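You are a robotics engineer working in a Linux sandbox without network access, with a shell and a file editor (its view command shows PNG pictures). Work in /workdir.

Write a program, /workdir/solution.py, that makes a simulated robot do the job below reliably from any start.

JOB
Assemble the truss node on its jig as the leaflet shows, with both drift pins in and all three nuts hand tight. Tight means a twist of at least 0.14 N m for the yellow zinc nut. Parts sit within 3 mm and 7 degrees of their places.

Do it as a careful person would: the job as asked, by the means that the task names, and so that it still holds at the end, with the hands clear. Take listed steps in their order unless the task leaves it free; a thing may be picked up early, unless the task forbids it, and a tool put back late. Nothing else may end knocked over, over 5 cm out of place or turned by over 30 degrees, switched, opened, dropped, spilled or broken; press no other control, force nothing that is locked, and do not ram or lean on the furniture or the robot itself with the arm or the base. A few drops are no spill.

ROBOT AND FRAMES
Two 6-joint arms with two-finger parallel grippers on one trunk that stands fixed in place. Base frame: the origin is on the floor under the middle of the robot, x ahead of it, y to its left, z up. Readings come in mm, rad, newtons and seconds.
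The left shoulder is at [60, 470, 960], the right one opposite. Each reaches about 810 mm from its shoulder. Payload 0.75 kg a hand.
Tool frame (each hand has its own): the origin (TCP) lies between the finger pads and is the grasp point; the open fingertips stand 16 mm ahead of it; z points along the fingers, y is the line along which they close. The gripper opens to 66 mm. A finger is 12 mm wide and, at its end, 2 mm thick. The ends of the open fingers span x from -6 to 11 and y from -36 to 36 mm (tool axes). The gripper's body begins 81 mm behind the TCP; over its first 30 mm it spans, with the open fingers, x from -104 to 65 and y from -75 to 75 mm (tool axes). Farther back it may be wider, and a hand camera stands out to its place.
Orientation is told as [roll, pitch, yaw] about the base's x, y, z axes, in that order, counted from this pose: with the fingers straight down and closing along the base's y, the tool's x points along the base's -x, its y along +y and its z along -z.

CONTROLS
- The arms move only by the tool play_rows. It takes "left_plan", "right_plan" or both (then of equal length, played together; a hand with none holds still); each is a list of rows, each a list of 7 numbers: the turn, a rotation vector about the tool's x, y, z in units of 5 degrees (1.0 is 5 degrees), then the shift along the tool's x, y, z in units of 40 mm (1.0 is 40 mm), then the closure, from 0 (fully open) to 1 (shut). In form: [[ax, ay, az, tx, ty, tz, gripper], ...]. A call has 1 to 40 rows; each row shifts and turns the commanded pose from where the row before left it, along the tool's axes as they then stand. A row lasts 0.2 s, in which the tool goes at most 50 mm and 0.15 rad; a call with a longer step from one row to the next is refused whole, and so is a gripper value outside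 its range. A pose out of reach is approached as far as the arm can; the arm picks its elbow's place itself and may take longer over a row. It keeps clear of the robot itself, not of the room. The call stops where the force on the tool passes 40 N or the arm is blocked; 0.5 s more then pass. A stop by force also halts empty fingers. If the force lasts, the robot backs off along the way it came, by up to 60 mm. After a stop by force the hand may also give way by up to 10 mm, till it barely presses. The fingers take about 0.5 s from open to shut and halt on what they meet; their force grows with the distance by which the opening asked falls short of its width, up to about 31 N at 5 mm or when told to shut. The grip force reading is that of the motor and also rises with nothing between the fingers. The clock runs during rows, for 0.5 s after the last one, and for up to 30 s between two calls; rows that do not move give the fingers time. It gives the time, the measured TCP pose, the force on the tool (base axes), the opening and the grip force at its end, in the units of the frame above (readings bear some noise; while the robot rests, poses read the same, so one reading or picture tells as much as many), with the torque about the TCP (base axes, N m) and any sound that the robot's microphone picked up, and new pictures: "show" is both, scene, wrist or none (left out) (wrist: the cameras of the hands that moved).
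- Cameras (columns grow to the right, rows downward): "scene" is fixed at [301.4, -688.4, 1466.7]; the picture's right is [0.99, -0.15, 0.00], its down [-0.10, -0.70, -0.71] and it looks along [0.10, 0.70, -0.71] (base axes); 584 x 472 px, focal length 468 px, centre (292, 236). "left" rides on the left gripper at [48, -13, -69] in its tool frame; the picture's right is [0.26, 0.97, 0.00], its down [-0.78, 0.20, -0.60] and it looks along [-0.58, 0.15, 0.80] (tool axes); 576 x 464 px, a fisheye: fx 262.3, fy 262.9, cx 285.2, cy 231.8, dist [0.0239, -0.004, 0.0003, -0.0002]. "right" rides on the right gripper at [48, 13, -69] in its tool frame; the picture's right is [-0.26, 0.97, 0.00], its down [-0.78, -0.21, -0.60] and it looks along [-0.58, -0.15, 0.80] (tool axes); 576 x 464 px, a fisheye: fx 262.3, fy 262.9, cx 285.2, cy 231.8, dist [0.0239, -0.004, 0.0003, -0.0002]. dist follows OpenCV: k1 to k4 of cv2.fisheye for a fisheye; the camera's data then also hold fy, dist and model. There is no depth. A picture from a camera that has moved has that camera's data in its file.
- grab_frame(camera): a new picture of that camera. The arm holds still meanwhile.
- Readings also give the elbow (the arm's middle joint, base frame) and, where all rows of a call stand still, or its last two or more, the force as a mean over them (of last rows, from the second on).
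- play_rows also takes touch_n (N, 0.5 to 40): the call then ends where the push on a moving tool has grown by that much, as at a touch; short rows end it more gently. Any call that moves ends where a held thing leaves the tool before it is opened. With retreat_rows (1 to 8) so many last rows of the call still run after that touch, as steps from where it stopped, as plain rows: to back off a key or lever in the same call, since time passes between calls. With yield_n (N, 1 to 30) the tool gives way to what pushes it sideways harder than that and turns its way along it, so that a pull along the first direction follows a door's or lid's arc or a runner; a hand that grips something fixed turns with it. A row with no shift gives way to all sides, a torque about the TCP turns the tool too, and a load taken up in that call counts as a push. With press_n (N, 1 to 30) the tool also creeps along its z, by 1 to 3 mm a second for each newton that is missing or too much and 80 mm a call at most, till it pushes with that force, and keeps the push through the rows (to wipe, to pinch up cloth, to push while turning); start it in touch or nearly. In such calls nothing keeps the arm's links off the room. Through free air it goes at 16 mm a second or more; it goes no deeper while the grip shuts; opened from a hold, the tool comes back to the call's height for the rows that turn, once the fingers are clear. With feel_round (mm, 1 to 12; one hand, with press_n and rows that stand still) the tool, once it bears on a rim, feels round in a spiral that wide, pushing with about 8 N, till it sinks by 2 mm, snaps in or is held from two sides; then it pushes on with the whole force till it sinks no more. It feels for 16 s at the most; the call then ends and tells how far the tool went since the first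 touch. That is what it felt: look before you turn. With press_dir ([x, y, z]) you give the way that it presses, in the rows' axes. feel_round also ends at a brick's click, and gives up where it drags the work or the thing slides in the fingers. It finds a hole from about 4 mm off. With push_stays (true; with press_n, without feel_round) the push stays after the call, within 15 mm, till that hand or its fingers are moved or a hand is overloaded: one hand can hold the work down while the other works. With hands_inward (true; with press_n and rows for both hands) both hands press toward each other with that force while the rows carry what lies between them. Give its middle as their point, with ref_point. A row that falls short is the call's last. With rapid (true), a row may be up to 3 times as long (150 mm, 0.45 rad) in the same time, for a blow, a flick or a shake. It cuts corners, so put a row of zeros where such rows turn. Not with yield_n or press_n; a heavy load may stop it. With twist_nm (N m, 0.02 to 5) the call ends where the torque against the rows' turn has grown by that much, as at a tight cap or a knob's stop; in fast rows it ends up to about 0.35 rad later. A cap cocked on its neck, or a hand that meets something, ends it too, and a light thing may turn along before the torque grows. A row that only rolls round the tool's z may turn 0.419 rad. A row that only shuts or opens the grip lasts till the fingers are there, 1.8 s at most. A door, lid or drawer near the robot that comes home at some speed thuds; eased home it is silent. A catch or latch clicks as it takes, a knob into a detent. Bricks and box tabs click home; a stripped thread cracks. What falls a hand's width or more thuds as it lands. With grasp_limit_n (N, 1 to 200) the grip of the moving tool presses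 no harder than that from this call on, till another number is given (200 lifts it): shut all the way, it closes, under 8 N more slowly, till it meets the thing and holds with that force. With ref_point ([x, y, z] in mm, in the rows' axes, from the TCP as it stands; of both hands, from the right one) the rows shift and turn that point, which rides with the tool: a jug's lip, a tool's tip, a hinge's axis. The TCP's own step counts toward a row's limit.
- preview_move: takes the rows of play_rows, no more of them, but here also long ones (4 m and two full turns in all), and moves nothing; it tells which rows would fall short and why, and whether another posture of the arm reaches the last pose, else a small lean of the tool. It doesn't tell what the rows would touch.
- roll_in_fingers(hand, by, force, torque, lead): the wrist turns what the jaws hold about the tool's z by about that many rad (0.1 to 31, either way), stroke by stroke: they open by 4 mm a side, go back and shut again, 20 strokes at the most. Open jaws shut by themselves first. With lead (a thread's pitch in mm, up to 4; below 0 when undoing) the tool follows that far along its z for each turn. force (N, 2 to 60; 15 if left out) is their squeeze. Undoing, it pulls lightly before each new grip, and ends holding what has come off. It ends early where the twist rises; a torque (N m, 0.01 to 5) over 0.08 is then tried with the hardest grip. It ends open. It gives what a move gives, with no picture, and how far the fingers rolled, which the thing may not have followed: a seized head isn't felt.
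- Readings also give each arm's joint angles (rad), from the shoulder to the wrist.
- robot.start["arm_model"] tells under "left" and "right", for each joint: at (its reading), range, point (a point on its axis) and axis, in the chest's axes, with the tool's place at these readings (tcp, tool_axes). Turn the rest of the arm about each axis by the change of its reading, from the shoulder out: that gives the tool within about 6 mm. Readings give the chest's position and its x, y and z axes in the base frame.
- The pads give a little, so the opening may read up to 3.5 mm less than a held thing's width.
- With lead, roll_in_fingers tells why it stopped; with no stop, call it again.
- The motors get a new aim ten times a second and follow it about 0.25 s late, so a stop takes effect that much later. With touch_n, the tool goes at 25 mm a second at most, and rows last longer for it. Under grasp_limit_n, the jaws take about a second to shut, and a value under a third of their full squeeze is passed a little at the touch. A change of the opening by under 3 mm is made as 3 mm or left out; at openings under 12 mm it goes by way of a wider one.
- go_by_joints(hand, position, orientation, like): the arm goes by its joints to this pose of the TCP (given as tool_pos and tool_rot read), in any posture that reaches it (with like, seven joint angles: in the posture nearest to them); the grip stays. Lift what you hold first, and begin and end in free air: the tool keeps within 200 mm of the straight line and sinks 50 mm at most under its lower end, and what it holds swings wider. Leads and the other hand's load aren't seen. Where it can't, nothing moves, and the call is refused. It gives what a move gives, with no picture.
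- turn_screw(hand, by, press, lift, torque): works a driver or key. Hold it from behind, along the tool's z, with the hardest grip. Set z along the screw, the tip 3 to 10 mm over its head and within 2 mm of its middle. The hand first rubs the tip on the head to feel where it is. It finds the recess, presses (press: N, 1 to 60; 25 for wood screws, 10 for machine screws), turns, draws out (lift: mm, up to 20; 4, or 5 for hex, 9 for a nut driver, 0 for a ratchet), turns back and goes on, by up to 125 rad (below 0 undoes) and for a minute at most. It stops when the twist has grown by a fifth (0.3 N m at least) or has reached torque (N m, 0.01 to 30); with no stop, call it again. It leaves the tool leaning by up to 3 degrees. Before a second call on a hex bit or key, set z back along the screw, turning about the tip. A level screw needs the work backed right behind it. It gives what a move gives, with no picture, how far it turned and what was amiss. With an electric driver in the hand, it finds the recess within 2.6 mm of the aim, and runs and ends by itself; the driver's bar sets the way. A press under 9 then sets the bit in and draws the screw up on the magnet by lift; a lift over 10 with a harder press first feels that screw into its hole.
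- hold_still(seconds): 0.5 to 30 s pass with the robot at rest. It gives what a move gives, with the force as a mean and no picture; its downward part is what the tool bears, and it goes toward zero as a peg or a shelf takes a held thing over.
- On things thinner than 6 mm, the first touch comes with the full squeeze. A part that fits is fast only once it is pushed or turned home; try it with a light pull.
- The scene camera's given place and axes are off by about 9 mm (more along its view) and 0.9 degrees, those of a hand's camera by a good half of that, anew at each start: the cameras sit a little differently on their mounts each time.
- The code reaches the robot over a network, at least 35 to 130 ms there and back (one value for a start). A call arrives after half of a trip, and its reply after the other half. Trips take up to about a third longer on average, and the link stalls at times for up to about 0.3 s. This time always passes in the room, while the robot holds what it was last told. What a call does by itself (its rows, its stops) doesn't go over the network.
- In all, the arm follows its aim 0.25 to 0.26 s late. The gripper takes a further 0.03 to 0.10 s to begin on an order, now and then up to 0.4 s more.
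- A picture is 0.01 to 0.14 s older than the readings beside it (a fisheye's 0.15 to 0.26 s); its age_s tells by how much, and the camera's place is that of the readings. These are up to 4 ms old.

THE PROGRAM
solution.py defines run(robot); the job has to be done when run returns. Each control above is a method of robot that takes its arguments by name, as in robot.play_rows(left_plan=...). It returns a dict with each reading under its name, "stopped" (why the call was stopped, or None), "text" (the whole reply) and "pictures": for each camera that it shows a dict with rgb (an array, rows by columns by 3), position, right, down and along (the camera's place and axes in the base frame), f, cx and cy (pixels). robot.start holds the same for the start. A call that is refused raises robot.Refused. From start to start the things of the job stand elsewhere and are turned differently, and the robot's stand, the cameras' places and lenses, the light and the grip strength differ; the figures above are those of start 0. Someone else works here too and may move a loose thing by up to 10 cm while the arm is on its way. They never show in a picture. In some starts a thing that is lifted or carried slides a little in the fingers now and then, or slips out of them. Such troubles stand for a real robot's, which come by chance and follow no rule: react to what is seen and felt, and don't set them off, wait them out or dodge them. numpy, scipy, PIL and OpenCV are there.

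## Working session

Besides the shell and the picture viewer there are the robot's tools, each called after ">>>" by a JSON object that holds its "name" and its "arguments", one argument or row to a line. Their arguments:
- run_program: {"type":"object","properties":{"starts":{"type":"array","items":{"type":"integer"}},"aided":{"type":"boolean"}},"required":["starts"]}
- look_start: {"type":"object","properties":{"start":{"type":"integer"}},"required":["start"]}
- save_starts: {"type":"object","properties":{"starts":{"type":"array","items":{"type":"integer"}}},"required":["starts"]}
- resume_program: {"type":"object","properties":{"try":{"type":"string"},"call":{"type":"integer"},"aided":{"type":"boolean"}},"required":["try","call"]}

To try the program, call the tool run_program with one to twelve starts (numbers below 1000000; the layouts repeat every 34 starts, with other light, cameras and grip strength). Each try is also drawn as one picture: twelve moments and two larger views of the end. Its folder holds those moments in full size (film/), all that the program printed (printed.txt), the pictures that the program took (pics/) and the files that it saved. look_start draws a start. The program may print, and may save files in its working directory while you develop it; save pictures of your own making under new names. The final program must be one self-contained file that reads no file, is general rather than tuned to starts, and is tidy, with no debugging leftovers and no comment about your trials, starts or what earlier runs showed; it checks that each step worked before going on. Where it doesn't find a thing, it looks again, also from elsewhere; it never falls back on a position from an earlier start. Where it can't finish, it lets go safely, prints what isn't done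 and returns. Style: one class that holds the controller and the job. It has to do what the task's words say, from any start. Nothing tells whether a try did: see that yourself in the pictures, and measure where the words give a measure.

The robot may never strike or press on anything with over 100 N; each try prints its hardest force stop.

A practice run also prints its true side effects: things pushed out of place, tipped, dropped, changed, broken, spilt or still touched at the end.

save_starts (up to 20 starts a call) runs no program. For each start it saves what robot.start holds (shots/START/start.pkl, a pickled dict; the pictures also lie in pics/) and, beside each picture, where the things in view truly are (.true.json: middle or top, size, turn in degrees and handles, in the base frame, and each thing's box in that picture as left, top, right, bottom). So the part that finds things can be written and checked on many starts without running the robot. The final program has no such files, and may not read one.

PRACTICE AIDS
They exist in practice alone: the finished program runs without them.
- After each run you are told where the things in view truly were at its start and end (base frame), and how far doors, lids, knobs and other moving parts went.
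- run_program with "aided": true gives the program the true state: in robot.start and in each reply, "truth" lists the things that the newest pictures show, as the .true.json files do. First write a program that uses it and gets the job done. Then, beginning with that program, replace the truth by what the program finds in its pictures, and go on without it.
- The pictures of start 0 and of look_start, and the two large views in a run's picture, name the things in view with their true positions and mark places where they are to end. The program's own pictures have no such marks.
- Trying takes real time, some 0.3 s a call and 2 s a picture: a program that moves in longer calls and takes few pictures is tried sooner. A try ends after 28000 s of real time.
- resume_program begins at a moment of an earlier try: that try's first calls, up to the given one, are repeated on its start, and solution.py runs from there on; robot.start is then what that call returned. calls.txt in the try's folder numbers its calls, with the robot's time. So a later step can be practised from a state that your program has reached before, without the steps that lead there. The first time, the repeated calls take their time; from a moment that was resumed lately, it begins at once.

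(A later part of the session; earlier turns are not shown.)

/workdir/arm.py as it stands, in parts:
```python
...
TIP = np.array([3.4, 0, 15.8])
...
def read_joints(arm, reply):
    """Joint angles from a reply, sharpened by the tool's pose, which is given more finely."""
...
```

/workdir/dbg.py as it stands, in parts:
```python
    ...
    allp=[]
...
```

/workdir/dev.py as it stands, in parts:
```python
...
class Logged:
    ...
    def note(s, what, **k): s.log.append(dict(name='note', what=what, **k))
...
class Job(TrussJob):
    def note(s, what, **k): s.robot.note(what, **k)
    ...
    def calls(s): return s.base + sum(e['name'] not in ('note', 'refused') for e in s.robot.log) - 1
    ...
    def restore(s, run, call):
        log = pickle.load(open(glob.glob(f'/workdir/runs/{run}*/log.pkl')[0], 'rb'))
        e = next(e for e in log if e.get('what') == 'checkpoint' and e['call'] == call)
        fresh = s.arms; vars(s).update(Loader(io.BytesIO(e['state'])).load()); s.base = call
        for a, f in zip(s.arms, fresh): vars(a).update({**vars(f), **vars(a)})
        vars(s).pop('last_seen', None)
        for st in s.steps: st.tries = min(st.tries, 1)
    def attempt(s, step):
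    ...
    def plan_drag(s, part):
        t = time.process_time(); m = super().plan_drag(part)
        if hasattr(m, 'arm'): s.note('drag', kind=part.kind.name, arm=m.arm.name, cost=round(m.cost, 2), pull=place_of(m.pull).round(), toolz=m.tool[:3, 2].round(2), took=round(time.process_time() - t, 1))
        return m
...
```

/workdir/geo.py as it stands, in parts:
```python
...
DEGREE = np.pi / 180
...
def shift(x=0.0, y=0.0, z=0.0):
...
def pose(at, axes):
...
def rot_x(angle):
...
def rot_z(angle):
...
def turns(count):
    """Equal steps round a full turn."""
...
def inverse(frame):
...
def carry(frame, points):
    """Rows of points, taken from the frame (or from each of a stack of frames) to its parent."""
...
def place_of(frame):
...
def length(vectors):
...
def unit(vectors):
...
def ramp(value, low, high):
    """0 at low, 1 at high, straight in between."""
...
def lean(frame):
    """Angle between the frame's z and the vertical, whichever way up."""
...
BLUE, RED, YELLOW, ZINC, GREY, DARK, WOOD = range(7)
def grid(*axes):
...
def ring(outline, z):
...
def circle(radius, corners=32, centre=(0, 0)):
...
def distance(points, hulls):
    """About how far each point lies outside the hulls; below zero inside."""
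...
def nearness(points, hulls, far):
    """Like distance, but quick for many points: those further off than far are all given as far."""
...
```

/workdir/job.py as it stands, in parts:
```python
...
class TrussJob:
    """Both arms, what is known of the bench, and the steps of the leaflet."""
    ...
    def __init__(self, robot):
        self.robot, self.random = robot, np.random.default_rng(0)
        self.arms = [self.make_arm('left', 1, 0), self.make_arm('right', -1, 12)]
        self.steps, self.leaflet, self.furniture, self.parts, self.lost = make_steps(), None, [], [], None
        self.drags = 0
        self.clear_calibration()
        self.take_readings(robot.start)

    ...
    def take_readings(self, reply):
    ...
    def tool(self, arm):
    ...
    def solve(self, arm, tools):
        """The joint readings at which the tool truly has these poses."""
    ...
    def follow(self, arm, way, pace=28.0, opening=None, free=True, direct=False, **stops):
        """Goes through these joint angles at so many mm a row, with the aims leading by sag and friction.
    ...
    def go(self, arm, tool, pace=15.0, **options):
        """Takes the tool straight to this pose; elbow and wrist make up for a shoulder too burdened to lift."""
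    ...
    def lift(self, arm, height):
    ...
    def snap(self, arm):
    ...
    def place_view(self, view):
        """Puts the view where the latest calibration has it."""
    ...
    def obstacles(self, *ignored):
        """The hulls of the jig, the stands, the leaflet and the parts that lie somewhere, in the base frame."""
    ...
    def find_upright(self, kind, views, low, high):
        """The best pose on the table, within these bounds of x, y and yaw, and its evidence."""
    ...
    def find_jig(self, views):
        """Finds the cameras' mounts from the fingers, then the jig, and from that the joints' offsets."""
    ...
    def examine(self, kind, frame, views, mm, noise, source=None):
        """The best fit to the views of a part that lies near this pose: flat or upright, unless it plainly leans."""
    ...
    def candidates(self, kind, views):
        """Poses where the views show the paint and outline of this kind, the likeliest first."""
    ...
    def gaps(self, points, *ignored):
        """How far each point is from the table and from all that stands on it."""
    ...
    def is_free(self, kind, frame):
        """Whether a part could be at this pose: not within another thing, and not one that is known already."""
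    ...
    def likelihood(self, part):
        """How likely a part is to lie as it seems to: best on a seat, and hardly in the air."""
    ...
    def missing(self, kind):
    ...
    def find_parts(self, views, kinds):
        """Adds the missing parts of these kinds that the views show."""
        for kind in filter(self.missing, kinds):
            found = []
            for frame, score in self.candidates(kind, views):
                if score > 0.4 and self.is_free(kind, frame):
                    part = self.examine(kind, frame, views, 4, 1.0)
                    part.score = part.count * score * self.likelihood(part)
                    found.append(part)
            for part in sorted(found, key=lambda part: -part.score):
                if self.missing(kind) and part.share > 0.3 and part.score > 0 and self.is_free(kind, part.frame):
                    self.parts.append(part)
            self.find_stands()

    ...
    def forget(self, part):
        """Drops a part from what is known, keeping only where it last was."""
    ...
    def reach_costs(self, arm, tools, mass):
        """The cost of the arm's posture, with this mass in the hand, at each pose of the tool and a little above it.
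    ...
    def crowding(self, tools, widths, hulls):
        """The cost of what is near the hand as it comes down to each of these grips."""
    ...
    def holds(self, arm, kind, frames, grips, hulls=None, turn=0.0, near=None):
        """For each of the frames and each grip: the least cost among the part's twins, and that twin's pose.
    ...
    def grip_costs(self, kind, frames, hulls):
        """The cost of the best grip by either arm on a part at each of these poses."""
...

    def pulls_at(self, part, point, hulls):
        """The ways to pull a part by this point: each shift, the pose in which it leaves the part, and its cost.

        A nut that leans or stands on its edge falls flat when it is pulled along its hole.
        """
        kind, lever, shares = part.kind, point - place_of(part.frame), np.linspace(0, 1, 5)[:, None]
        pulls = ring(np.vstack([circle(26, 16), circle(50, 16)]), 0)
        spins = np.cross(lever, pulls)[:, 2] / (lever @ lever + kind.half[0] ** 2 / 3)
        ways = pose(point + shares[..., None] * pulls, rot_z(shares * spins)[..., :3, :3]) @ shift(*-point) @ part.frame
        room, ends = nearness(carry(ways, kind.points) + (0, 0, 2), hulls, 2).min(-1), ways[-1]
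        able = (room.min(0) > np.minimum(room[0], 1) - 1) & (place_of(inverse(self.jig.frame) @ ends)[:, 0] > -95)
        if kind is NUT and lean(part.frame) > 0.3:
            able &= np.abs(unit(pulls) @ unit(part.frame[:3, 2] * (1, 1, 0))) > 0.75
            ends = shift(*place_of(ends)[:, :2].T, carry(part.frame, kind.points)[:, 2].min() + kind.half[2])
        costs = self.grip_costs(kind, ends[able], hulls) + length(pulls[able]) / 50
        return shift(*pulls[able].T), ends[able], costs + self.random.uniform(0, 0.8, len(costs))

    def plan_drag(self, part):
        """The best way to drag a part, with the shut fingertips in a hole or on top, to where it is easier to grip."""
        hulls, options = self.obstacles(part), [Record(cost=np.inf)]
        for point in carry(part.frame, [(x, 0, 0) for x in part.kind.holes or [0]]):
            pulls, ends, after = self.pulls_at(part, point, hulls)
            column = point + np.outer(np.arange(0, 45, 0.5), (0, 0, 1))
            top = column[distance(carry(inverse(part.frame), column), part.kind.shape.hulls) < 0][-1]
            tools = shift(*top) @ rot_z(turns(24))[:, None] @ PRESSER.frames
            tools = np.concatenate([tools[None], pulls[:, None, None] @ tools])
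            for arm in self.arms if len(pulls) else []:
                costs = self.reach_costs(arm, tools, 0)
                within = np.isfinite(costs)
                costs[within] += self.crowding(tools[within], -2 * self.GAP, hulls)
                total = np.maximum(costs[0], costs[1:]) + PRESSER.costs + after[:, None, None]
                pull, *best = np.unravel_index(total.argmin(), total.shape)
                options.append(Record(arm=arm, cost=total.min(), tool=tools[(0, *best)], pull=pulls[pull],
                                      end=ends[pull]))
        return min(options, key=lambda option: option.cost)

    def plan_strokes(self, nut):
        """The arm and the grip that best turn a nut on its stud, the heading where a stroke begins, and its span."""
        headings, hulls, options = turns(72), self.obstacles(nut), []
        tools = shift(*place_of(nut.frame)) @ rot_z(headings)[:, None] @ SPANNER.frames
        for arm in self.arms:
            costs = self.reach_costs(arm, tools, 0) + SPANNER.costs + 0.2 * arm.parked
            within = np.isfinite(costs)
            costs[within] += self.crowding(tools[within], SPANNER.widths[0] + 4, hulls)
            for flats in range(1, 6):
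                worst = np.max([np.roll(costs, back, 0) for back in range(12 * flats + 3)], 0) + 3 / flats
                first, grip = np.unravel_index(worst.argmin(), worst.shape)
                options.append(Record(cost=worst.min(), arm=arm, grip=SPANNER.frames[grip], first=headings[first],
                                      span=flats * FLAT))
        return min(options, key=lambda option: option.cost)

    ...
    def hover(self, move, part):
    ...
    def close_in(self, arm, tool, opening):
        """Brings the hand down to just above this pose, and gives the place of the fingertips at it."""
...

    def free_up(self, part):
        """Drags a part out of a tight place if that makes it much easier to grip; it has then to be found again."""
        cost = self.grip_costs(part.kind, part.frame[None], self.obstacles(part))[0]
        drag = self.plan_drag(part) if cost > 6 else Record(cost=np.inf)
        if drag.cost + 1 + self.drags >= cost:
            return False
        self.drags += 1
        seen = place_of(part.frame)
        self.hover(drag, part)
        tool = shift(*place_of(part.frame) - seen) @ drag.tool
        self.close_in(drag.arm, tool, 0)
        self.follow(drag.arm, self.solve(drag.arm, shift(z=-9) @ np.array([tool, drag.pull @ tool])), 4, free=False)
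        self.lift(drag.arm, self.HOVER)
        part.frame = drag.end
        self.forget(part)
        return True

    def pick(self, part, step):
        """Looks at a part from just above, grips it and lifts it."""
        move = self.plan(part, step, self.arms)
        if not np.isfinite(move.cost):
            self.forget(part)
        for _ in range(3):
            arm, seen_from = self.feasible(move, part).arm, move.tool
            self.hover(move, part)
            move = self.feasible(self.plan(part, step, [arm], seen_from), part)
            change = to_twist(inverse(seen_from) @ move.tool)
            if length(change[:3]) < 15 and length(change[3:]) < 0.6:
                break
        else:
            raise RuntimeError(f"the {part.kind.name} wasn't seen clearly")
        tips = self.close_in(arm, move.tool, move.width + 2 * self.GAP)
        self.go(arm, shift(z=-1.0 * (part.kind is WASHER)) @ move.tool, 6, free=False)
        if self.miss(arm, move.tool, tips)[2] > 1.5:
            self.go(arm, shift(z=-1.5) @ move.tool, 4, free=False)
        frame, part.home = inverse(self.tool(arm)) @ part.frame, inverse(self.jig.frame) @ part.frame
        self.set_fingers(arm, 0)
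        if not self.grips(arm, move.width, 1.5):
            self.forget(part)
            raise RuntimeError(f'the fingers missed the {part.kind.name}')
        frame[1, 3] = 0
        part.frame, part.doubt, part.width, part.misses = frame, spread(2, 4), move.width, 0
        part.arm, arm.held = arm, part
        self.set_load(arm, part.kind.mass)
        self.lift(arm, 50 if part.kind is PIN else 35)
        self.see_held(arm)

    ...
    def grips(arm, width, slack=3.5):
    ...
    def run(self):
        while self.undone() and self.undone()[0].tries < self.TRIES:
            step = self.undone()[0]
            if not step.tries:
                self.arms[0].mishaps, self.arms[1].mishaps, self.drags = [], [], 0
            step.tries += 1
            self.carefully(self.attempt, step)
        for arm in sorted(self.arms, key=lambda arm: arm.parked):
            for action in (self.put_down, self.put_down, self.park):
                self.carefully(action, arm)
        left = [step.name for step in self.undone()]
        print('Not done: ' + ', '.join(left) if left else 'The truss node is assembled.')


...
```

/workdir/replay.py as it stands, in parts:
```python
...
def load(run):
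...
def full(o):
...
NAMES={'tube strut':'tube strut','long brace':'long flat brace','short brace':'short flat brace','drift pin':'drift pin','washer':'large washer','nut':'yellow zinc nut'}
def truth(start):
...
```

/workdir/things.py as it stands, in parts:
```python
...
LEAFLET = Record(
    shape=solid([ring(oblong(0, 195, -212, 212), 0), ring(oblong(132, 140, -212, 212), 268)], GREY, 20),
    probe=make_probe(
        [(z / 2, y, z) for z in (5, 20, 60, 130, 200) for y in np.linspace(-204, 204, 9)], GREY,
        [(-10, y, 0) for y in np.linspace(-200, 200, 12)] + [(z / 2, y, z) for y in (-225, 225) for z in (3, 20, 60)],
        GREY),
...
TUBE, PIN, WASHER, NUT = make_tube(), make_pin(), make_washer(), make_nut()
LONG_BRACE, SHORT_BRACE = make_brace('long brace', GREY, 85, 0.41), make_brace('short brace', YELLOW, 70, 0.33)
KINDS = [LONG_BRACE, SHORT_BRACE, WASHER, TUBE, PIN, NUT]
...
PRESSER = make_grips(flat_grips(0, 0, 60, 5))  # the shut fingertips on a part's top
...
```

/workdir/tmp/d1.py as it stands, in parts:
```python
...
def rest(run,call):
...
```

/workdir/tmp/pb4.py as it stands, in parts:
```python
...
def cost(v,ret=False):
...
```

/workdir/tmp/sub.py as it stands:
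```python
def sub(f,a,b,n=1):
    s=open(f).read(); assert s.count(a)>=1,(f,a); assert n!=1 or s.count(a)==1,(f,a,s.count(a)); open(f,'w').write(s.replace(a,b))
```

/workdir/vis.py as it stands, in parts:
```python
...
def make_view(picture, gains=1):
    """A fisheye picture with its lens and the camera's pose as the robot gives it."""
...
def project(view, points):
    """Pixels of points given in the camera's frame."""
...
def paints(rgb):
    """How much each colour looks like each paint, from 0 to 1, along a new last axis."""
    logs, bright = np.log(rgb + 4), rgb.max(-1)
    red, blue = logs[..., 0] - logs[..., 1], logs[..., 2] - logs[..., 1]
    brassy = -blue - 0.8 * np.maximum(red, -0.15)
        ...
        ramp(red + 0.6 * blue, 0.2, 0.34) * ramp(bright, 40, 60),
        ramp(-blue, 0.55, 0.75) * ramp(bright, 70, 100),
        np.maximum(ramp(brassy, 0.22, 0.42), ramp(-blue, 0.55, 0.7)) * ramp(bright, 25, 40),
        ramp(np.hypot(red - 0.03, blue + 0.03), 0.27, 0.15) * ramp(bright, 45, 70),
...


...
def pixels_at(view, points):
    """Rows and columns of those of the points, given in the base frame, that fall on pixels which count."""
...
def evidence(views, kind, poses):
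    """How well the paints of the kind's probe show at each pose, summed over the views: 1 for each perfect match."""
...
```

```bash
cd /workdir && cat replay.py && cat > tmp/s2.py <<'EOF'
"""offline survey test: s2.py run..."""
from replay import *
def survey(run):
    log=load(run); calls=[e for e in log if e['name']!='note']
    class R:
        start=calls[0]['o']
        def grab_frame(s,camera): return s.o
    r=R(); j=TrussJob(r); views=[]
    for i,e in enumerate(calls):
        if e['name']=='grab_frame' and len(views)<8:
            j.take_readings(calls[i-1]['o']); r.o=full(e['o']); views.append(j.snap(j.arms[e['k']['camera']=='right']))
    assert j.find_jig(views)
    views=[j.place_view(v) for v in views]
    frame,score=j.find_upright(LEAFLET,views,(560,-300,-0.5),(850,300,0.5))
    if score>1: j.leaflet=Record(kind=LEAFLET,frame=frame); j.furniture.append(j.leaflet)
    j.find_parts(views,KINDS); return j,views
if __name__=='__main__':
  for run in sys.argv[1:]:
    t0=time.time(); j,views=survey(run); T=truth(int(run.split('start')[1])%34)
    def err(p):
        tt=np.array([t['centre'] for t in T if t['name']==NAMES[p.kind.name]]).reshape(-1,3); return length(tt-place_of(p.frame)).min(initial=999)
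    bad=['%s%.0f/%.2f/%.0f°%s'%(p.kind.name,p.score,p.share,lean(p.frame)/DEGREE,place_of(p.frame).round()) for p in j.parts if err(p)>20]
    print(run,'%.0fs'%(time.time()-t0),len(j.furniture),'missing',[k.name for k in KINDS if j.missing(k)],'false',bad,'weakest %.0f'%min(p.score for p in j.parts if err(p)<=20),flush=True)
EOF
ls runs | grep "^03[136]_" | OMP_NUM_THREADS=1 OPENBLAS_NUM_THREADS=1 timeout 570 xargs -P2 -n 18 python tmp/s2.py
```

```text
from dbg import *
from job import *
def load(run):
    d=run if os.path.isdir(run) else sorted(glob.glob(f'/workdir/runs/{run}*'))[0]
    return pickle.load(open(d+'/log.pkl','rb'))
def full(o):
    o=dict(o); o['pictures']={c:{**p,'rgb':cv2.imdecode(np.frombuffer(p['png'],'u1'),1)} for c,p in o['pictures'].items()}
    return o
class End(BaseException): pass
class Replay:
    class Refused(Exception): pass
    def __init__(s,log,stop=None):
        s.calls=[e for e in log if e['name']!='note']; s.start=full(s.calls[0]['o']); s.i=0; s.stop=stop or len(s.calls)
    def note(s,*a,**k): pass
    def __getattr__(s,name):
        def call(**k):
            s.i+=1
            if s.i>=s.stop: raise End('end of log')
            e=s.calls[s.i]
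            if e['name']!=name: raise End(f'diverged at {s.i}: {name} vs {e["name"]}')
            return full(e['o'])
        return call
NAMES={'tube strut':'tube strut','long brace':'long flat brace','short brace':'short flat brace','drift pin':'drift pin','washer':'large washer','nut':'yellow zinc nut'}
def truth(start):
    out={}
    for f in glob.glob(f'/workdir/shots/{start%34}/pics/*.true.json'):
        for t in json.load(open(f))['things']: out[(t['name'],tuple(t['centre']))]=t
    return list(out.values())
033_start38 18s 2 missing ['short brace'] false [] weakest 210
031_start40 22s 3 missing [] false [] weakest 212
033_start39 31s 3 missing [] false [] weakest 175
031_start42 31s 3 missing [] false [] weakest 264
033_start43 26s 3 missing [] false [] weakest 80
031_start44 28s 3 missing [] false [] weakest 288
033_start46 28s 3 missing [] false [] weakest 318
031_start48 26s 3 missing [] false ['drift pin81/0.36/81°[642. 455. 750.]'] weakest 218
033_start47 25s 3 missing [] false [] weakest 224
031_start51 23s 3 missing [] false [] weakest 214
033_start50 23s 3 missing [] false [] weakest 208
031_start53 20s 3 missing [] false [] weakest 443
036_start101 23s 3 missing [] false [] weakest 194
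031_start64 26s 3 missing [] false [] weakest 224
031_start67 21s 3 missing [] false [] weakest 163
036_start128 26s 3 missing [] false ['nut442/0.55/0°[ 513. -112.  756.]'] weakest 206
036_start130 19s 3 missing [] false [] weakest 301
031_start94 22s 3 missing [] false ['nut316/0.46/0°[ 514. -112.  757.]'] weakest 210
036_start133 14s 3 missing ['nut'] false [] weakest 206
031_start95 17s 3 missing [] false [] weakest 147
036_start165 18s 3 missing [] false [] weakest 228
031_start97 19s 3 missing [] false [] weakest 218
036_start52 18s 3 missing [] false [] weakest 191
031_start99 17s 3 missing [] false [] weakest 41
036_start55 15s 3 missing [] false [] weakest 218
033_start129 18s 3 missing [] false [] weakest 132
036_start56 20s 3 missing [] false [] weakest 222
033_start131 20s 3 missing [] false [] weakest 226
036_start57 17s 3 missing [] false [] weakest 166
033_start132 21s 3 missing [] false [] weakest 228
036_start58 17s 3 missing [] false [] weakest 203
033_start35 15s 3 missing [] false [] weakest 212
036_start59 19s 3 missing [] false [] weakest 188
033_start36 19s 3 missing [] false [] weakest 163
036_start66 15s 3 missing [] false [] weakest 237
033_start37 18s 3 missing [] false [] weakest 271
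```

```bash
cd /workdir && cat > tmp/s3.py <<'EOF'
import sys; sys.path.append('tmp')
from s2 import *
j,views=survey(sys.argv[1]); kind={k.name:k for k in KINDS}[sys.argv[2]]
j.parts=[p for p in j.parts if KINDS.index(p.kind)<KINDS.index(kind)]
for f,s in j.candidates(kind,views):
    free=j.is_free(kind,f); p=j.examine(kind,f,views,4,1.0)
    print(place_of(inverse(j.jig.frame)@f).round(),'%.2f'%s,free,'->',place_of(inverse(j.jig.frame)@p.frame).round(),'lean %.0f n %.0f share %.2f like %.2f'%(lean(p.frame)/DEGREE,p.count,p.share,j.likelihood(p)),j.is_free(kind,p.frame),np.array([evidence([v],kind,f[None])[0] for v in views]).round(1))
EOF
python tmp/s3.py 036_start133 nut & python tmp/s3.py 033_start38 "short brace"; wait
```

```text
[ 147. -465.    3.] 3.88 True -> [ 146. -464.    5.] lean 0 n 174 share 0.65 like 1.00 True [0.  0.  0.  0.  0.9 1.  1.  1. ]
[ 147. -465.    2.] 3.85 True -> [ 147. -467.    1.] lean 18 n 173 share 0.67 like 0.70 True [0.  0.  0.  0.  0.9 1.  1.  0.9]
[ 147. -464.    3.] 3.70 True -> [ 146. -464.    5.] lean 0 n 172 share 0.64 like 1.00 True [0.  0.  0.  0.  0.9 0.9 0.9 1. ]
[ 142. -461.    8.] 2.70 True -> [ 144. -463.    7.] lean 0 n 143 share 0.54 like 1.00 True [0.  0.  0.  0.  0.8 0.6 0.5 0.7]
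[ -30. -255.    6.] 2.00 True -> [ -31. -255.    5.] lean 0 n 136 share 0.76 like 1.00 True [0. 0. 0. 0. 1. 0. 0. 1.]
[ -34. -253.   12.] 1.73 True -> [ -31. -255.    7.] lean 0 n 138 share 0.78 like 1.00 True [0.  0.  0.  0.  1.  0.  0.  0.7]
[119.  12.  11.] 0.59 False -> [116.  11.  11.] lean 0 n 33 share 0.63 like 1.00 True [-0.2  0.6  0.   0.  -0.2  0.   0.  -0.1]
```

```bash
cd /workdir && cat > tmp/s4.py <<'EOF'
import sys; sys.path.append('tmp')
from s2 import *
j,views=survey('033_start38')
print([a.gains for a in j.arms])
ims=[np.hstack([np.clip(v.rgb,0,255)[...,::-1],np.dstack([paints(v.rgb)[...,YELLOW]*255]*3)]).astype(np.uint8) for v in views[2:4]]
cv2.imwrite('tmp/o.png',np.vstack(ims))
v=views[3]; p=project(v,carry(inverse(v.frame),[(417,414,769),(417,434,769),(417,394,769)])); print([v.rgb[int(y),int(x)] for x,y in p])
EOF
python tmp/s4.py; python show.py 033_start38 0 100 -q | grep "parts\|==" | cut -c1-200
```

```text
[array([0.7 , 0.72, 0.75], dtype=float32), array([0.77, 0.75, 0.73], dtype=float32)]
[array([178.93, 180.52,  99.55], dtype=float32), array([178.74, 180.03,  99.34], dtype=float32), array([178.63, 182.18, 101.52], dtype=float32)]
== tube strut call 0 index 0
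   parts [('long brace', [334.0, 397.0, 767.0], np.float32(0.87)), ('washer', [531.0, -206.0, 760.0], np.float32(0.69)), ('washer', [531.0, -148.0, 760.0], np.float32(0.69)), ('washer', [531.0, -264.0
   parts [('long brace', [334.0, 397.0, 767.0], np.float32(0.87)), ('washer', [531.0, -206.0, 760.0], np.float32(0.69)), ('washer', [531.0, -148.0, 760.0], np.float32(0.69)), ('washer', [531.0, -264.0
   parts [('long brace', [334.0, 397.0, 767.0], np.float32(0.87)), ('washer', [531.0, -206.0, 760.0], np.float32(0.69)), ('washer', [531.0, -148.0, 760.0], np.float32(0.69)), ('washer', [531.0, -264.0
== long brace call 79 index 79
```

View /workdir/tmp/o.png

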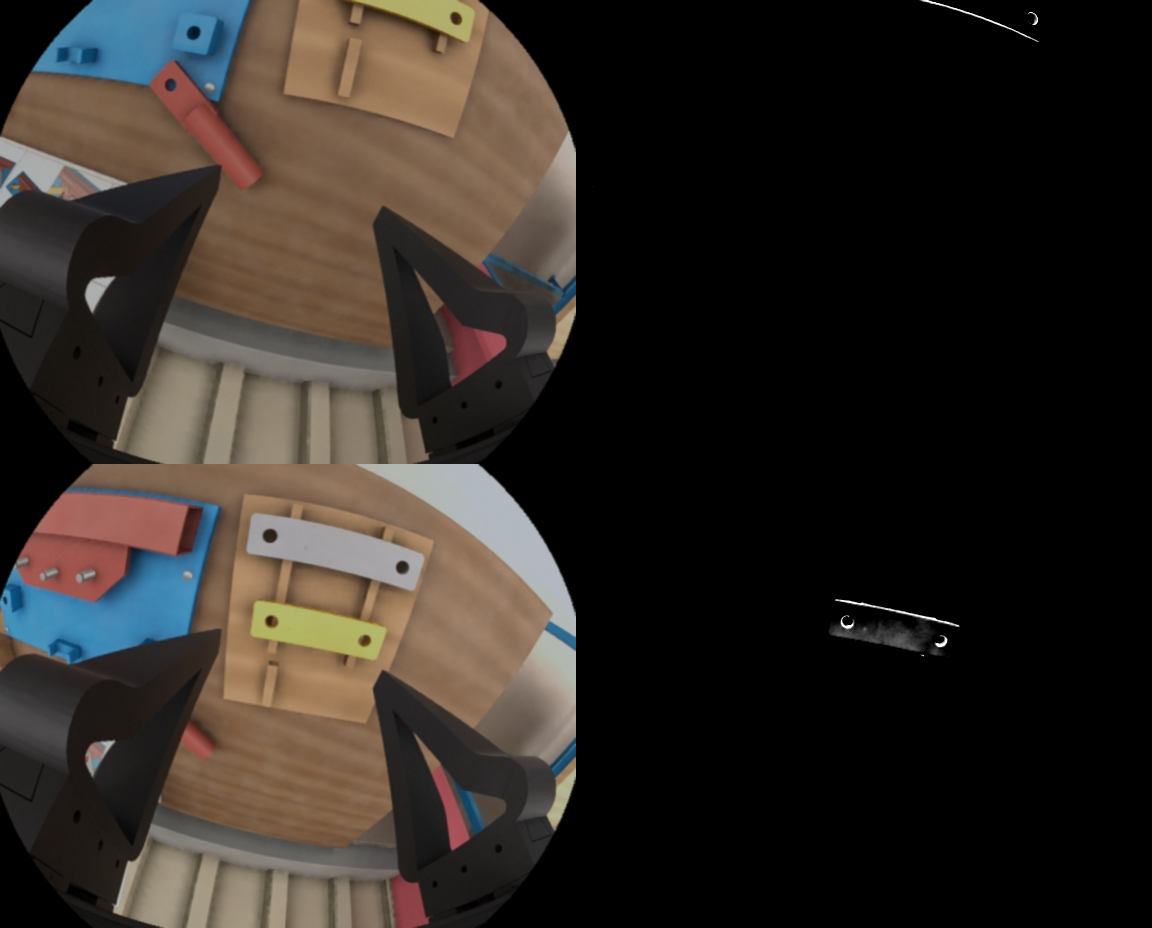

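```bash
cd /workdir && cat > tmp/s5.py <<'EOF'
import sys; sys.path.append('tmp')
from replay import *
for run in sys.argv[1:]:
    log=load(run); calls=[e for e in log if e['name']!='note']
    from p2 import restore
    cp=[e['call'] for e in log if e.get('what')=='checkpoint'][1]
    j=restore(run,cp); arm=j.arms[0]
    i=[i for i,e in enumerate(calls) if e['name']=='grab_frame'][3]
    v=make_view(full(calls[i]['o'])['pictures']['left'],arm.gains); v.arm,v.joints,v.width=arm,read_joints(arm,calls[i-1]['o']),66; j.place_view(v)
    b=next((p for p in j.parts if p.kind is SHORT_BRACE),None); g=next((p for p in j.parts if p.kind is LONG_BRACE),None)
    if not b: continue
    def col(f,pts):
        r,c=pixels_at(v,carry(f,pts)); x=v.rgb[r,c]
        if len(x)<3: return np.full(3,np.nan)
        l=np.log(x+4); return np.r_[np.median(l[:,0]-l[:,1]),np.median(l[:,2]-l[:,1]),np.median(x.max(1))]
    y=col(b.frame,grid(np.arange(-35,36,5),(-10,0,10),[4])); w=col(b.frame,grid((-20,0,20),(-32,32),[-17])); gr=col(g.frame,grid(np.arange(-35,36,5),(-10,0,10),[4]))
    print(run[4:],'g',arm.gains.round(2),'Y %.2f %.2f %.0f br %.2f'%(*y,-y[1]-.8*y[0]),'W %.2f %.2f %.0f br %.2f'%(*w,-w[1]-.8*w[0]),'G %.2f %.2f %.0f'%tuple(gr))
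EOF
ls runs | grep "^03[136]_" | xargs python tmp/s5.py | sort -k3 | cut -c1-130
```

```text
start165 g [0.69 0.73 0.77] Y 0.11 -0.84 176 br 0.75 W 0.17 -0.59 152 br 0.45 G 0.00 0.01 140
start38 g [0.7  0.72 0.75] Y -0.01 -0.58 181 br 0.59 W 0.25 -0.30 148 br 0.11 G 0.02 0.02 165
start67 g [0.73 0.75 0.79] Y 0.11 -0.71 167 br 0.62 W 0.22 -0.40 123 br 0.22 G -0.00 0.01 132
start57 g [0.75 0.81 0.86] Y 0.11 -0.86 191 br 0.77 W 0.26 -0.33 128 br 0.12 G 0.01 0.00 150
start52 g [0.79 0.86 0.89] Y 0.15 -0.91 201 br 0.79 W 0.23 -0.34 146 br 0.15 G -0.00 -0.00 164
start131 g [0.82 0.84 0.86] Y 0.18 -0.92 195 br 0.78 W 0.22 -0.65 163 br 0.48 G 0.01 0.00 147
start101 g [0.83 0.86 0.86] Y 0.19 -0.99 198 br 0.84 W 0.24 -0.50 134 br 0.31 G -0.00 -0.01 141
start99 g [0.86 0.88 0.89] Y 0.21 -0.96 214 br 0.79 W 0.24 -0.34 150 br 0.14 G 0.01 -0.00 151
start129 g [0.88 0.9  0.87] Y 0.19 -1.01 225 br 0.86 W 0.22 -0.54 176 br 0.37 G -0.02 0.00 169
start42 g [0.9  0.87 0.83] Y 0.22 -0.96 205 br 0.79 W 0.26 -0.34 129 br 0.13 G 0.00 -0.00 142
start35 g [0.9  0.91 0.94] Y 0.17 -0.92 205 br 0.78 W 0.19 -0.58 171 br 0.42 G -0.01 0.00 156
start97 g [0.92 0.96 0.99] Y 0.21 -1.06 221 br 0.89 W 0.23 -0.66 182 br 0.47 G 0.00 0.00 161
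start43 g [0.93 0.92 0.92] Y 0.21 -1.05 218 br 0.88 W 0.24 -0.68 179 br 0.49 G 0.01 -0.00 157
start51 g [0.93 0.94 0.99] Y 0.14 -0.77 236 br 0.66 W 0.24 -0.35 175 br 0.16 G 0.01 0.00 175
start59 g [0.93 0.94 0.99] Y 0.23 -1.10 218 br 0.92 W 0.25 -0.70 181 br 0.50 G 0.00 -0.00 150
start37 g [0.93 0.97 1.02] Y 0.21 -1.07 200 br 0.89 W 0.23 -0.65 166 br 0.47 G -0.01 0.00 150
start47 g [0.94 0.97 1.05] Y 0.22 -1.01 222 br 0.83 W 0.27 -0.34 135 br 0.13 G 0.01 -0.00 162
start95 g [0.94 0.98 1.02] Y 0.21 -1.06 211 br 0.89 W 0.22 -0.65 173 br 0.48 G -0.01 0.00 154
start48 g [0.95 0.98 1.  ] Y 0.23 -1.04 208 br 0.86 W 0.24 -0.59 170 br 0.40 G 0.01 -0.00 155
start55 g [0.97 0.98 1.01] Y 0.20 -1.01 229 br 0.85 W 0.23 -0.59 188 br 0.41 G 0.01 0.00 168
start66 g [0.98 0.95 1.  ] Y 0.24 -0.99 201 br 0.80 W 0.28 -0.34 127 br 0.12 G 0.02 0.00 145
start36 g [0.98 0.97 1.  ] Y 0.20 -1.01 248 br 0.86 W 0.23 -0.51 182 br 0.33 G -0.01 -0.00 184
start64 g [0.98 1.02 1.08] Y 0.21 -0.99 215 br 0.82 W 0.25 -0.49 149 br 0.29 G 0.01 -0.00 154
start94 g [1.   1.1  1.16] Y 0.18 -0.95 240 br 0.81 W 0.25 -0.38 146 br 0.18 G -0.01 0.01 177
start53 g [1.01 0.98 0.99] Y 0.20 -0.94 203 br 0.77 W 0.27 -0.38 130 br 0.16 G 0.01 0.00 155
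start58 g [1.03 1.04 1.07] Y 0.22 -1.00 223 br 0.83 W 0.25 -0.43 147 br 0.23 G -0.00 -0.01 156
start133 g [1.05 1.   0.95] Y 0.25 -1.02 215 br 0.82 W 0.28 -0.46 146 br 0.24 G 0.03 -0.01 151
start128 g [1.07 1.08 1.11] Y 0.22 -1.06 222 br 0.88 W 0.27 -0.37 133 br 0.15 G -0.00 -0.02 164
start40 g [1.07 1.09 1.13] Y 0.24 -1.07 222 br 0.88 W 0.27 -0.36 150 br 0.15 G 0.01 0.00 159
start46 g [1.08 1.06 1.05] Y 0.26 -1.08 210 br 0.87 W 0.26 -1.04 210 br 0.83 G 0.04 -0.01 152
start130 g [1.08 1.1  1.11] Y nan nan nan br nan W 0.27 -0.33 170 br 0.12 G 0.02 0.00 186
start132 g [1.12 1.05 1.  ] Y 0.22 -0.96 230 br 0.78 W 0.26 -0.35 134 br 0.14 G 0.00 -0.00 161
start44 g [1.14 1.1  1.13] Y nan nan nan br nan W nan nan nan br nan G 0.01 -0.02 154
start56 g [1.14 1.14 1.12] Y 0.24 -1.07 216 br 0.88 W 0.26 -0.69 176 br 0.48 G 0.02 -0.00 154
start39 g [1.16 1.14 1.12] Y 0.23 -1.00 214 br 0.82 W 0.27 -0.35 127 br 0.13 G 0.01 -0.00 146
start50 g [1.18 1.21 1.2 ] Y 0.23 -1.01 217 br 0.83 W 0.27 -0.39 129 br 0.17 G 0.01 -0.01 153
```

```bash
cd /workdir && cat > tmp/e.py <<'EOF'
exec(open('tmp/sub.py').read())
sub('vis.py', "        ramp(-blue, 0.55, 0.75) * ramp(bright, 70, 100),\n", "        ramp(brassy, 0.33, 0.5) * ramp(bright, 70, 100),\n")
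sub('job.py', "                if score > 0.4 and self.is_free(kind, frame):\n", "                if score > 0.4:\n")
EOF
python tmp/e.py; cat > tmp/d4.py <<'EOF'
import sys; sys.path.append('tmp')
from d1 import *
run='036_start165'; log=load(run); cp=[e['call'] for e in log if e.get('what')=='checkpoint'][1]
j=rest(run,cp); ins=[e for e in log if e.get('what')=='inspect']
for e in ins[:2]+[dict(onjig=shift(227,-9,9.5)@rot_z(np.pi/2)@rot_x(np.pi/2)),dict(onjig=shift(238,-9,9.5)@rot_z(np.pi/2)@rot_x(np.pi/2)),dict(onjig=shift(240,-9,5)),dict(onjig=shift(250,-9,5))]:
  for yaw in (0,20,40):
    f=j.jig.frame@e['onjig']@rot_z(yaw*DEGREE); hulls=j.obstacles(); s=''
    for arm in j.arms:
        c,src=j.holds(arm,NUT,f[None],NUT.grips,hulls); c0=j.holds(arm,NUT,f[None],NUT.grips)[0]; t=c[0]+NUT.grips.costs; g=t.argmin(); tool=src[0,g]@NUT.grips.frames[g]
        s+=' | %s %.1f (grip %.1f w %.0f) free %.1f z %s y %s'%(arm.name,t[g],NUT.grips.costs[g],NUT.grips.widths[g],(c0[0]+NUT.grips.costs).min(),tool[:3,2],tool[:3,1])
    print(place_of(e['onjig']).round(),'%.0f'%(lean(f)/DEGREE),s)
EOF
python tmp/d4.py
```

```text
[223. -14.  18.] 0  | left 8.3 (grip 1.5 w 19) free 1.7 z [ 0.35 -0.45 -0.82] y [ 0.79  0.61 -0.  ] | right inf (grip 1.5 w 19) free 5.6 z [-0.35  0.45 -0.82] y [-0.79 -0.61  0.  ]
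[223. -14.  18.] 0  | left 11.5 (grip 4.5 w 22) free 1.6 z [ 0.27 -0.51 -0.82] y [0.89 0.46 0.  ] | right inf (grip 1.5 w 19) free 5.7 z [-0.48  0.31 -0.82] y [-0.53 -0.84  0.  ]
[223. -14.  18.] 0  | left inf (grip 1.5 w 19) free 4.6 z [-0.56  0.12 -0.82] y [-0.21 -0.98  0.  ] | right 8.3 (grip 6.0 w 22) free 6.7 z [ 0.73  0.23 -0.64] y [-0.3   0.95 -0.  ]
[233.  -3.  11.] 49  | left inf (grip 1.5 w 19) free inf z [-0.9   0.41 -0.16] y [-0.44 -0.81  0.39] | right inf (grip 1.5 w 19) free inf z [-0.9   0.41 -0.16] y [-0.44 -0.81  0.39]
[233.  -3.  11.] 49  | left inf (grip 1.5 w 19) free inf z [-0.97  0.23 -0.11] y [-0.24 -0.96  0.14] | right inf (grip 1.5 w 19) free inf z [-0.97  0.23 -0.11] y [-0.24 -0.96  0.14]
[233.  -3.  11.] 49  | left inf (grip 1.5 w 19) free inf z [-0.99  0.03 -0.1 ] y [-0.02 -0.99 -0.12] | right inf (grip 1.5 w 19) free inf z [-0.99  0.03 -0.1 ] y [-0.02 -0.99 -0.12]
[227.  -9.  10.] 90  | left inf (grip 1.5 w 19) free 2.2 z [-0.82  0.57  0.  ] y [-0. -0.  1.] | right inf (grip 1.5 w 19) free 6.1 z [-0.82  0.57  0.  ] y [-0. -0.  1.]
[227.  -9.  10.] 90  | left inf (grip 1.5 w 19) free 2.2 z [-0.82  0.54  0.2 ] y [-0.   -0.34  0.94] | right inf (grip 1.5 w 19) free inf z [-0.82  0.54  0.2 ] y [-0.   -0.34  0.94]
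[227.  -9.  10.] 90  | left inf (grip 1.5 w 19) free 4.9 z [-0.82  0.44  0.37] y [-0.   -0.64  0.77] | right inf (grip 1.5 w 19) free inf z [-0.82  0.44  0.37] y [-0.   -0.64  0.77]
[238.  -9.  10.] 90  | left inf (grip 1.5 w 19) free 2.5 z [-0.82  0.57  0.  ] y [-0. -0.  1.] | right inf (grip 1.5 w 19) free inf z [-0.82  0.57  0.  ] y [-0. -0.  1.]
[238.  -9.  10.] 90  | left inf (grip 1.5 w 19) free inf z [-0.82  0.54  0.2 ] y [-0.   -0.34  0.94] | right inf (grip 1.5 w 19) free inf z [-0.82  0.54  0.2 ] y [-0.   -0.34  0.94]
[238.  -9.  10.] 90  | left inf (grip 1.5 w 19) free 5.1 z [-0.82  0.44  0.37] y [-0.   -0.64  0.77] | right inf (grip 1.5 w 19) free inf z [-0.82  0.44  0.37] y [-0.   -0.64  0.77]
[240.  -9.   5.] 0  | left inf (grip 1.5 w 19) free 5.3 z [ 0.57 -0.   -0.82] y [0. 1. 0.] | right inf (grip 1.5 w 19) free 9.3 z [ 0.57 -0.   -0.82] y [0. 1. 0.]
[240.  -9.   5.] 0  | left inf (grip 1.5 w 19) free 8.8 z [ 0.54  0.2  -0.82] y [-0.34  0.94  0.  ] | right inf (grip 1.5 w 19) free 8.7 z [ 0.54  0.2  -0.82] y [-0.34  0.94  0.  ]
[240.  -9.   5.] 0  | left inf (grip 1.5 w 19) free 5.3 z [ 0.44  0.37 -0.82] y [-0.64  0.77  0.  ] | right inf (grip 1.5 w 19) free inf z [ 0.44  0.37 -0.82] y [-0.64  0.77  0.  ]
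[250.  -9.   5.] 0  | left inf (grip 1.5 w 19) free 5.9 z [ 0.57 -0.   -0.82] y [0. 1. 0.] | right inf (grip 1.5 w 19) free inf z [ 0.57 -0.   -0.82] y [0. 1. 0.]
[250.  -9.   5.] 0  | left inf (grip 1.5 w 19) free inf z [ 0.54  0.2  -0.82] y [-0.34  0.94  0.  ] | right inf (grip 1.5 w 19) free inf z [ 0.54  0.2  -0.82] y [-0.34  0.94  0.  ]
[250.  -9.   5.] 0  | left 12.4 (grip 4.9 w 22) free 5.9 z [ 0.41 -0.49 -0.77] y [0.77 0.64 0.  ] | right inf (grip 1.5 w 19) free inf z [ 0.44  0.37 -0.82] y [-0.64  0.77  0.  ]
```

```bash
cd /workdir && cat > tmp/e.py <<'EOF'
exec(open('tmp/sub.py').read())
s = open('job.py').read()
a = s.index('    def pulls_at(self'); b = s.index('    def plan_strokes(self, nut):')
s = s[:a] + '''    def pulls_at(self, part, point, hulls):
        """The ways to pull a part by this point: each shift, the pose in which it leaves the part, and its cost.

        A nut should stay clear of edges; one that leans or stands on its side falls flat if pushed along its hole.
        """
        kind, lever, shares = part.kind, point - place_of(part.frame), np.linspace(0, 1, 5)[:, None]
        pulls = ring(np.vstack([circle(26, 16), circle(50, 16)]), 0)
        spins = np.cross(lever, pulls)[:, 2] / (lever @ lever + kind.half[0] ** 2 / 3)
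        ways = pose(point + shares[..., None] * pulls, rot_z(shares * spins)[..., :3, :3]) @ shift(*-point) @ part.frame
        room, ends = nearness(carry(ways, kind.points) + (0, 0, 2), hulls, 2).min(-1), ways[-1]
        able = (room.min(0) > np.minimum(room[0], 1) - 1) & (place_of(inverse(self.jig.frame) @ ends)[:, 0] > -95)
        costs = length(pulls) / 50 + self.random.uniform(0, 0.8, len(pulls))
        costs += sum(2 * (length(pulls - earlier) < 15) for earlier in self.drags)
        if kind is NUT:
            bottom = carry(part.frame, kind.points)[:, 2].min()
            costs += 8 * (self.gaps(ring(place_of(ends)[:, :2], bottom - 7), part) > -3)
            if lean(part.frame) > 0.3:
                costs += 4 * (np.abs(unit(pulls) @ unit(part.frame[:3, 2] * (1, 1, 0))) < 0.75)
                ends = shift(*place_of(ends)[:, :2].T, bottom + kind.half[2])
        return pulls[able], ends[able], costs[able] + np.minimum(self.grip_costs(kind, ends[able], hulls), 15)

    def plan_drag(self, part):
        """The best way to drag a part that is hard to grip to where it is easier, or None if that isn't worth while.

        The shut fingertips reach into a hole or press on the part's top; a leaning nut is pushed from behind its rim.
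        """
        kind, hulls, best = part.kind, self.obstacles(part), None
        limit = self.grip_costs(kind, part.frame[None], hulls)[0] - 1 - len(self.drags)
        behind = 11 * (kind is NUT and lean(part.frame) > 0.3)
        for point in carry(part.frame, [(x, 0, 0) for x in kind.holes or [0]]) if limit > 5 else []:
            pulls, ends, after = self.pulls_at(part, point, hulls)
            column = point + np.outer(np.arange(0, 45, 0.5), (0, 0, 1))
            top = column[distance(carry(inverse(part.frame), column), kind.shape.hulls) < 0][-1]
            tips = shift(*np.moveaxis(top + np.array([-behind * unit(pulls), pulls]), -1, 0))
            tools = tips[:, :, None, None] @ rot_z(turns(24))[:, None] @ PRESSER.frames
            for arm in self.arms:
                costs = self.reach_costs(arm, tools, 0)
                within = np.isfinite(costs)
                costs[within] += self.crowding(tools[within], -2 * self.GAP, hulls)
                total = costs.max(0) + PRESSER.costs + after[:, None, None]
                if total.min(initial=np.inf) < limit:
                    limit, (pull, yaw, tilt) = total.min(), np.unravel_index(total.argmin(), total.shape)
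                    best = Record(arm=arm, tool=tools[0, pull, yaw, tilt], last=tools[1, pull, yaw, tilt],
                                  pull=pulls[pull], end=ends[pull])
        return best

''' + s[b:]
a = s.index('    def free_up(self'); b = s.index('    def pick(self')
s = s[:a] + '''    def free_up(self, part):
        """Drags a part out of a tight place, if a close look bears the need out; it has then to be found again."""
        for _ in range(2):
            drag, seen = self.plan_drag(part), place_of(part.frame)
            if not drag:
                return False
            self.hover(drag, part)
        arm, tools = drag.arm, shift(*place_of(part.frame) - seen) @ np.array([drag.tool, drag.last])
        self.drags.append(drag.pull)
        self.close_in(arm, tools[0], 0)
        self.go(arm, shift(z=-9) @ tools[0], 4, free=False)
        self.follow(arm, self.solve(arm, shift(z=-9) @ tools[1]), 4, free=False)
        self.lift(arm, self.HOVER)
        part.frame = drag.end
        self.forget(part)
        return True

''' + s[b:]
s = s.replace("self.drags = [], [], 0", "self.drags = [], [], []").replace("        self.drags = 0\n", "        self.drags = []\n")
open('job.py', 'w').write(s)
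sub('dev.py', "if hasattr(m, 'arm'): s.note('drag', kind=part.kind.name, arm=m.arm.name, cost=round(m.cost, 2), pull=place_of(m.pull).round(),", "if m: s.note('drag', kind=part.kind.name, arm=m.arm.name, pull=m.pull.round(),")
sub('dev.py', "        vars(s).pop('last_seen', None)\n", "        if not isinstance(s.drags, list): s.drags = []\n")
sub('tmp/d1.py', "    return j\n", "    j.drags=[]\n    return j\n")
EOF
python tmp/e.py; cat > tmp/d4.py <<'EOF'
import sys; sys.path.append('tmp')
from d1 import *
run='036_start165'; log=load(run); cp=[e['call'] for e in log if e.get('what')=='checkpoint'][1]
j=rest(run,cp); ins=[e for e in log if e.get('what')=='inspect']
for e in ins[:2]+[dict(onjig=shift(227,-9,9.5)@rot_z(np.pi/2)@rot_x(np.pi/2)),dict(onjig=shift(240,-9,5)),dict(onjig=shift(250,-9,5))]:
  j.drags=[]
  for yaw in (0,20,40):
    p=Record(kind=NUT,frame=j.jig.frame@e['onjig']@rot_z(yaw*DEGREE),arm=None,step=None); t=time.time(); d=j.plan_drag(p)
    print(place_of(e['onjig']).round(),'%.0f'%(lean(p.frame)/DEGREE),'grip %.1f'%j.grip_costs(NUT,p.frame[None],j.obstacles())[0],*((d.arm.name,d.pull.round(),d.tool[:3,2],carry(inverse(j.jig.frame)@d.tool,[TIP])[0].round()) if d else ()),'%.1fs'%(time.time()-t))
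    if d and lean(p.frame)>0.3: j.drags.append(d.pull)
EOF
python tmp/d4.py
```

```text
[223. -14.  18.] 0 grip 8.3 left [-19. -46.   0.] [ 0.45 -0.45 -0.77] [226. -16.  25.] 0.6s
[223. -14.  18.] 0 grip 11.5 left [-19. -46.   0.] [ 0.45 -0.45 -0.77] [226. -16.  25.] 0.6s
[223. -14.  18.] 0 grip 8.3 left [-19. -46.   0.] [ 0.45 -0.45 -0.77] [226. -16.  25.] 0.6s
[233.  -3.  11.] 49 grip inf left [24. 10.  0.] [ 0.45 -0.45 -0.77] [226. -10.  22.] 0.5s
[233.  -3.  11.] 49 grip inf left [19. 46.  0.] [ 0.41 -0.41 -0.82] [232. -16.  21.] 0.4s
[233.  -3.  11.] 49 grip inf left [24. 10.  0.] [ 0.45 -0.45 -0.77] [226. -10.  22.] 0.4s
[227.  -9.  10.] 90 grip inf left [24. 10.  0.] [ 0.56 -0.32 -0.77] [220. -15.  22.] 0.5s
[227.  -9.  10.] 90 grip inf left [24. 10.  0.] [ 0.56 -0.32 -0.77] [220. -15.  23.] 0.5s
[227.  -9.  10.] 90 grip inf left [24. 10.  0.] [ 0.56 -0.32 -0.77] [220. -15.  23.] 0.5s
[240.  -9.   5.] 0 grip inf left [10. 24.  0.] [ 0.45 -0.45 -0.77] [243. -12.  13.] 0.3s
[240.  -9.   5.] 0 grip inf left [19. 46.  0.] [ 0.45 -0.45 -0.77] [243. -12.  13.] 0.3s
[240.  -9.   5.] 0 grip inf left [19. 46.  0.] [ 0.45 -0.45 -0.77] [243. -12.  13.] 0.3s
[250.  -9.   5.] 0 grip inf left [ 0. 50.  0.] [ 0.5  -0.5  -0.71] [253. -11.  13.] 0.3s
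[250.  -9.   5.] 0 grip inf left [ 0. 50.  0.] [ 0.5  -0.5  -0.71] [253. -11.  13.] 0.3s
[250.  -9.   5.] 0 grip 12.4 left [ 0. 50.  0.] [ 0.5  -0.5  -0.71] [253. -11.  13.] 0.3s
```

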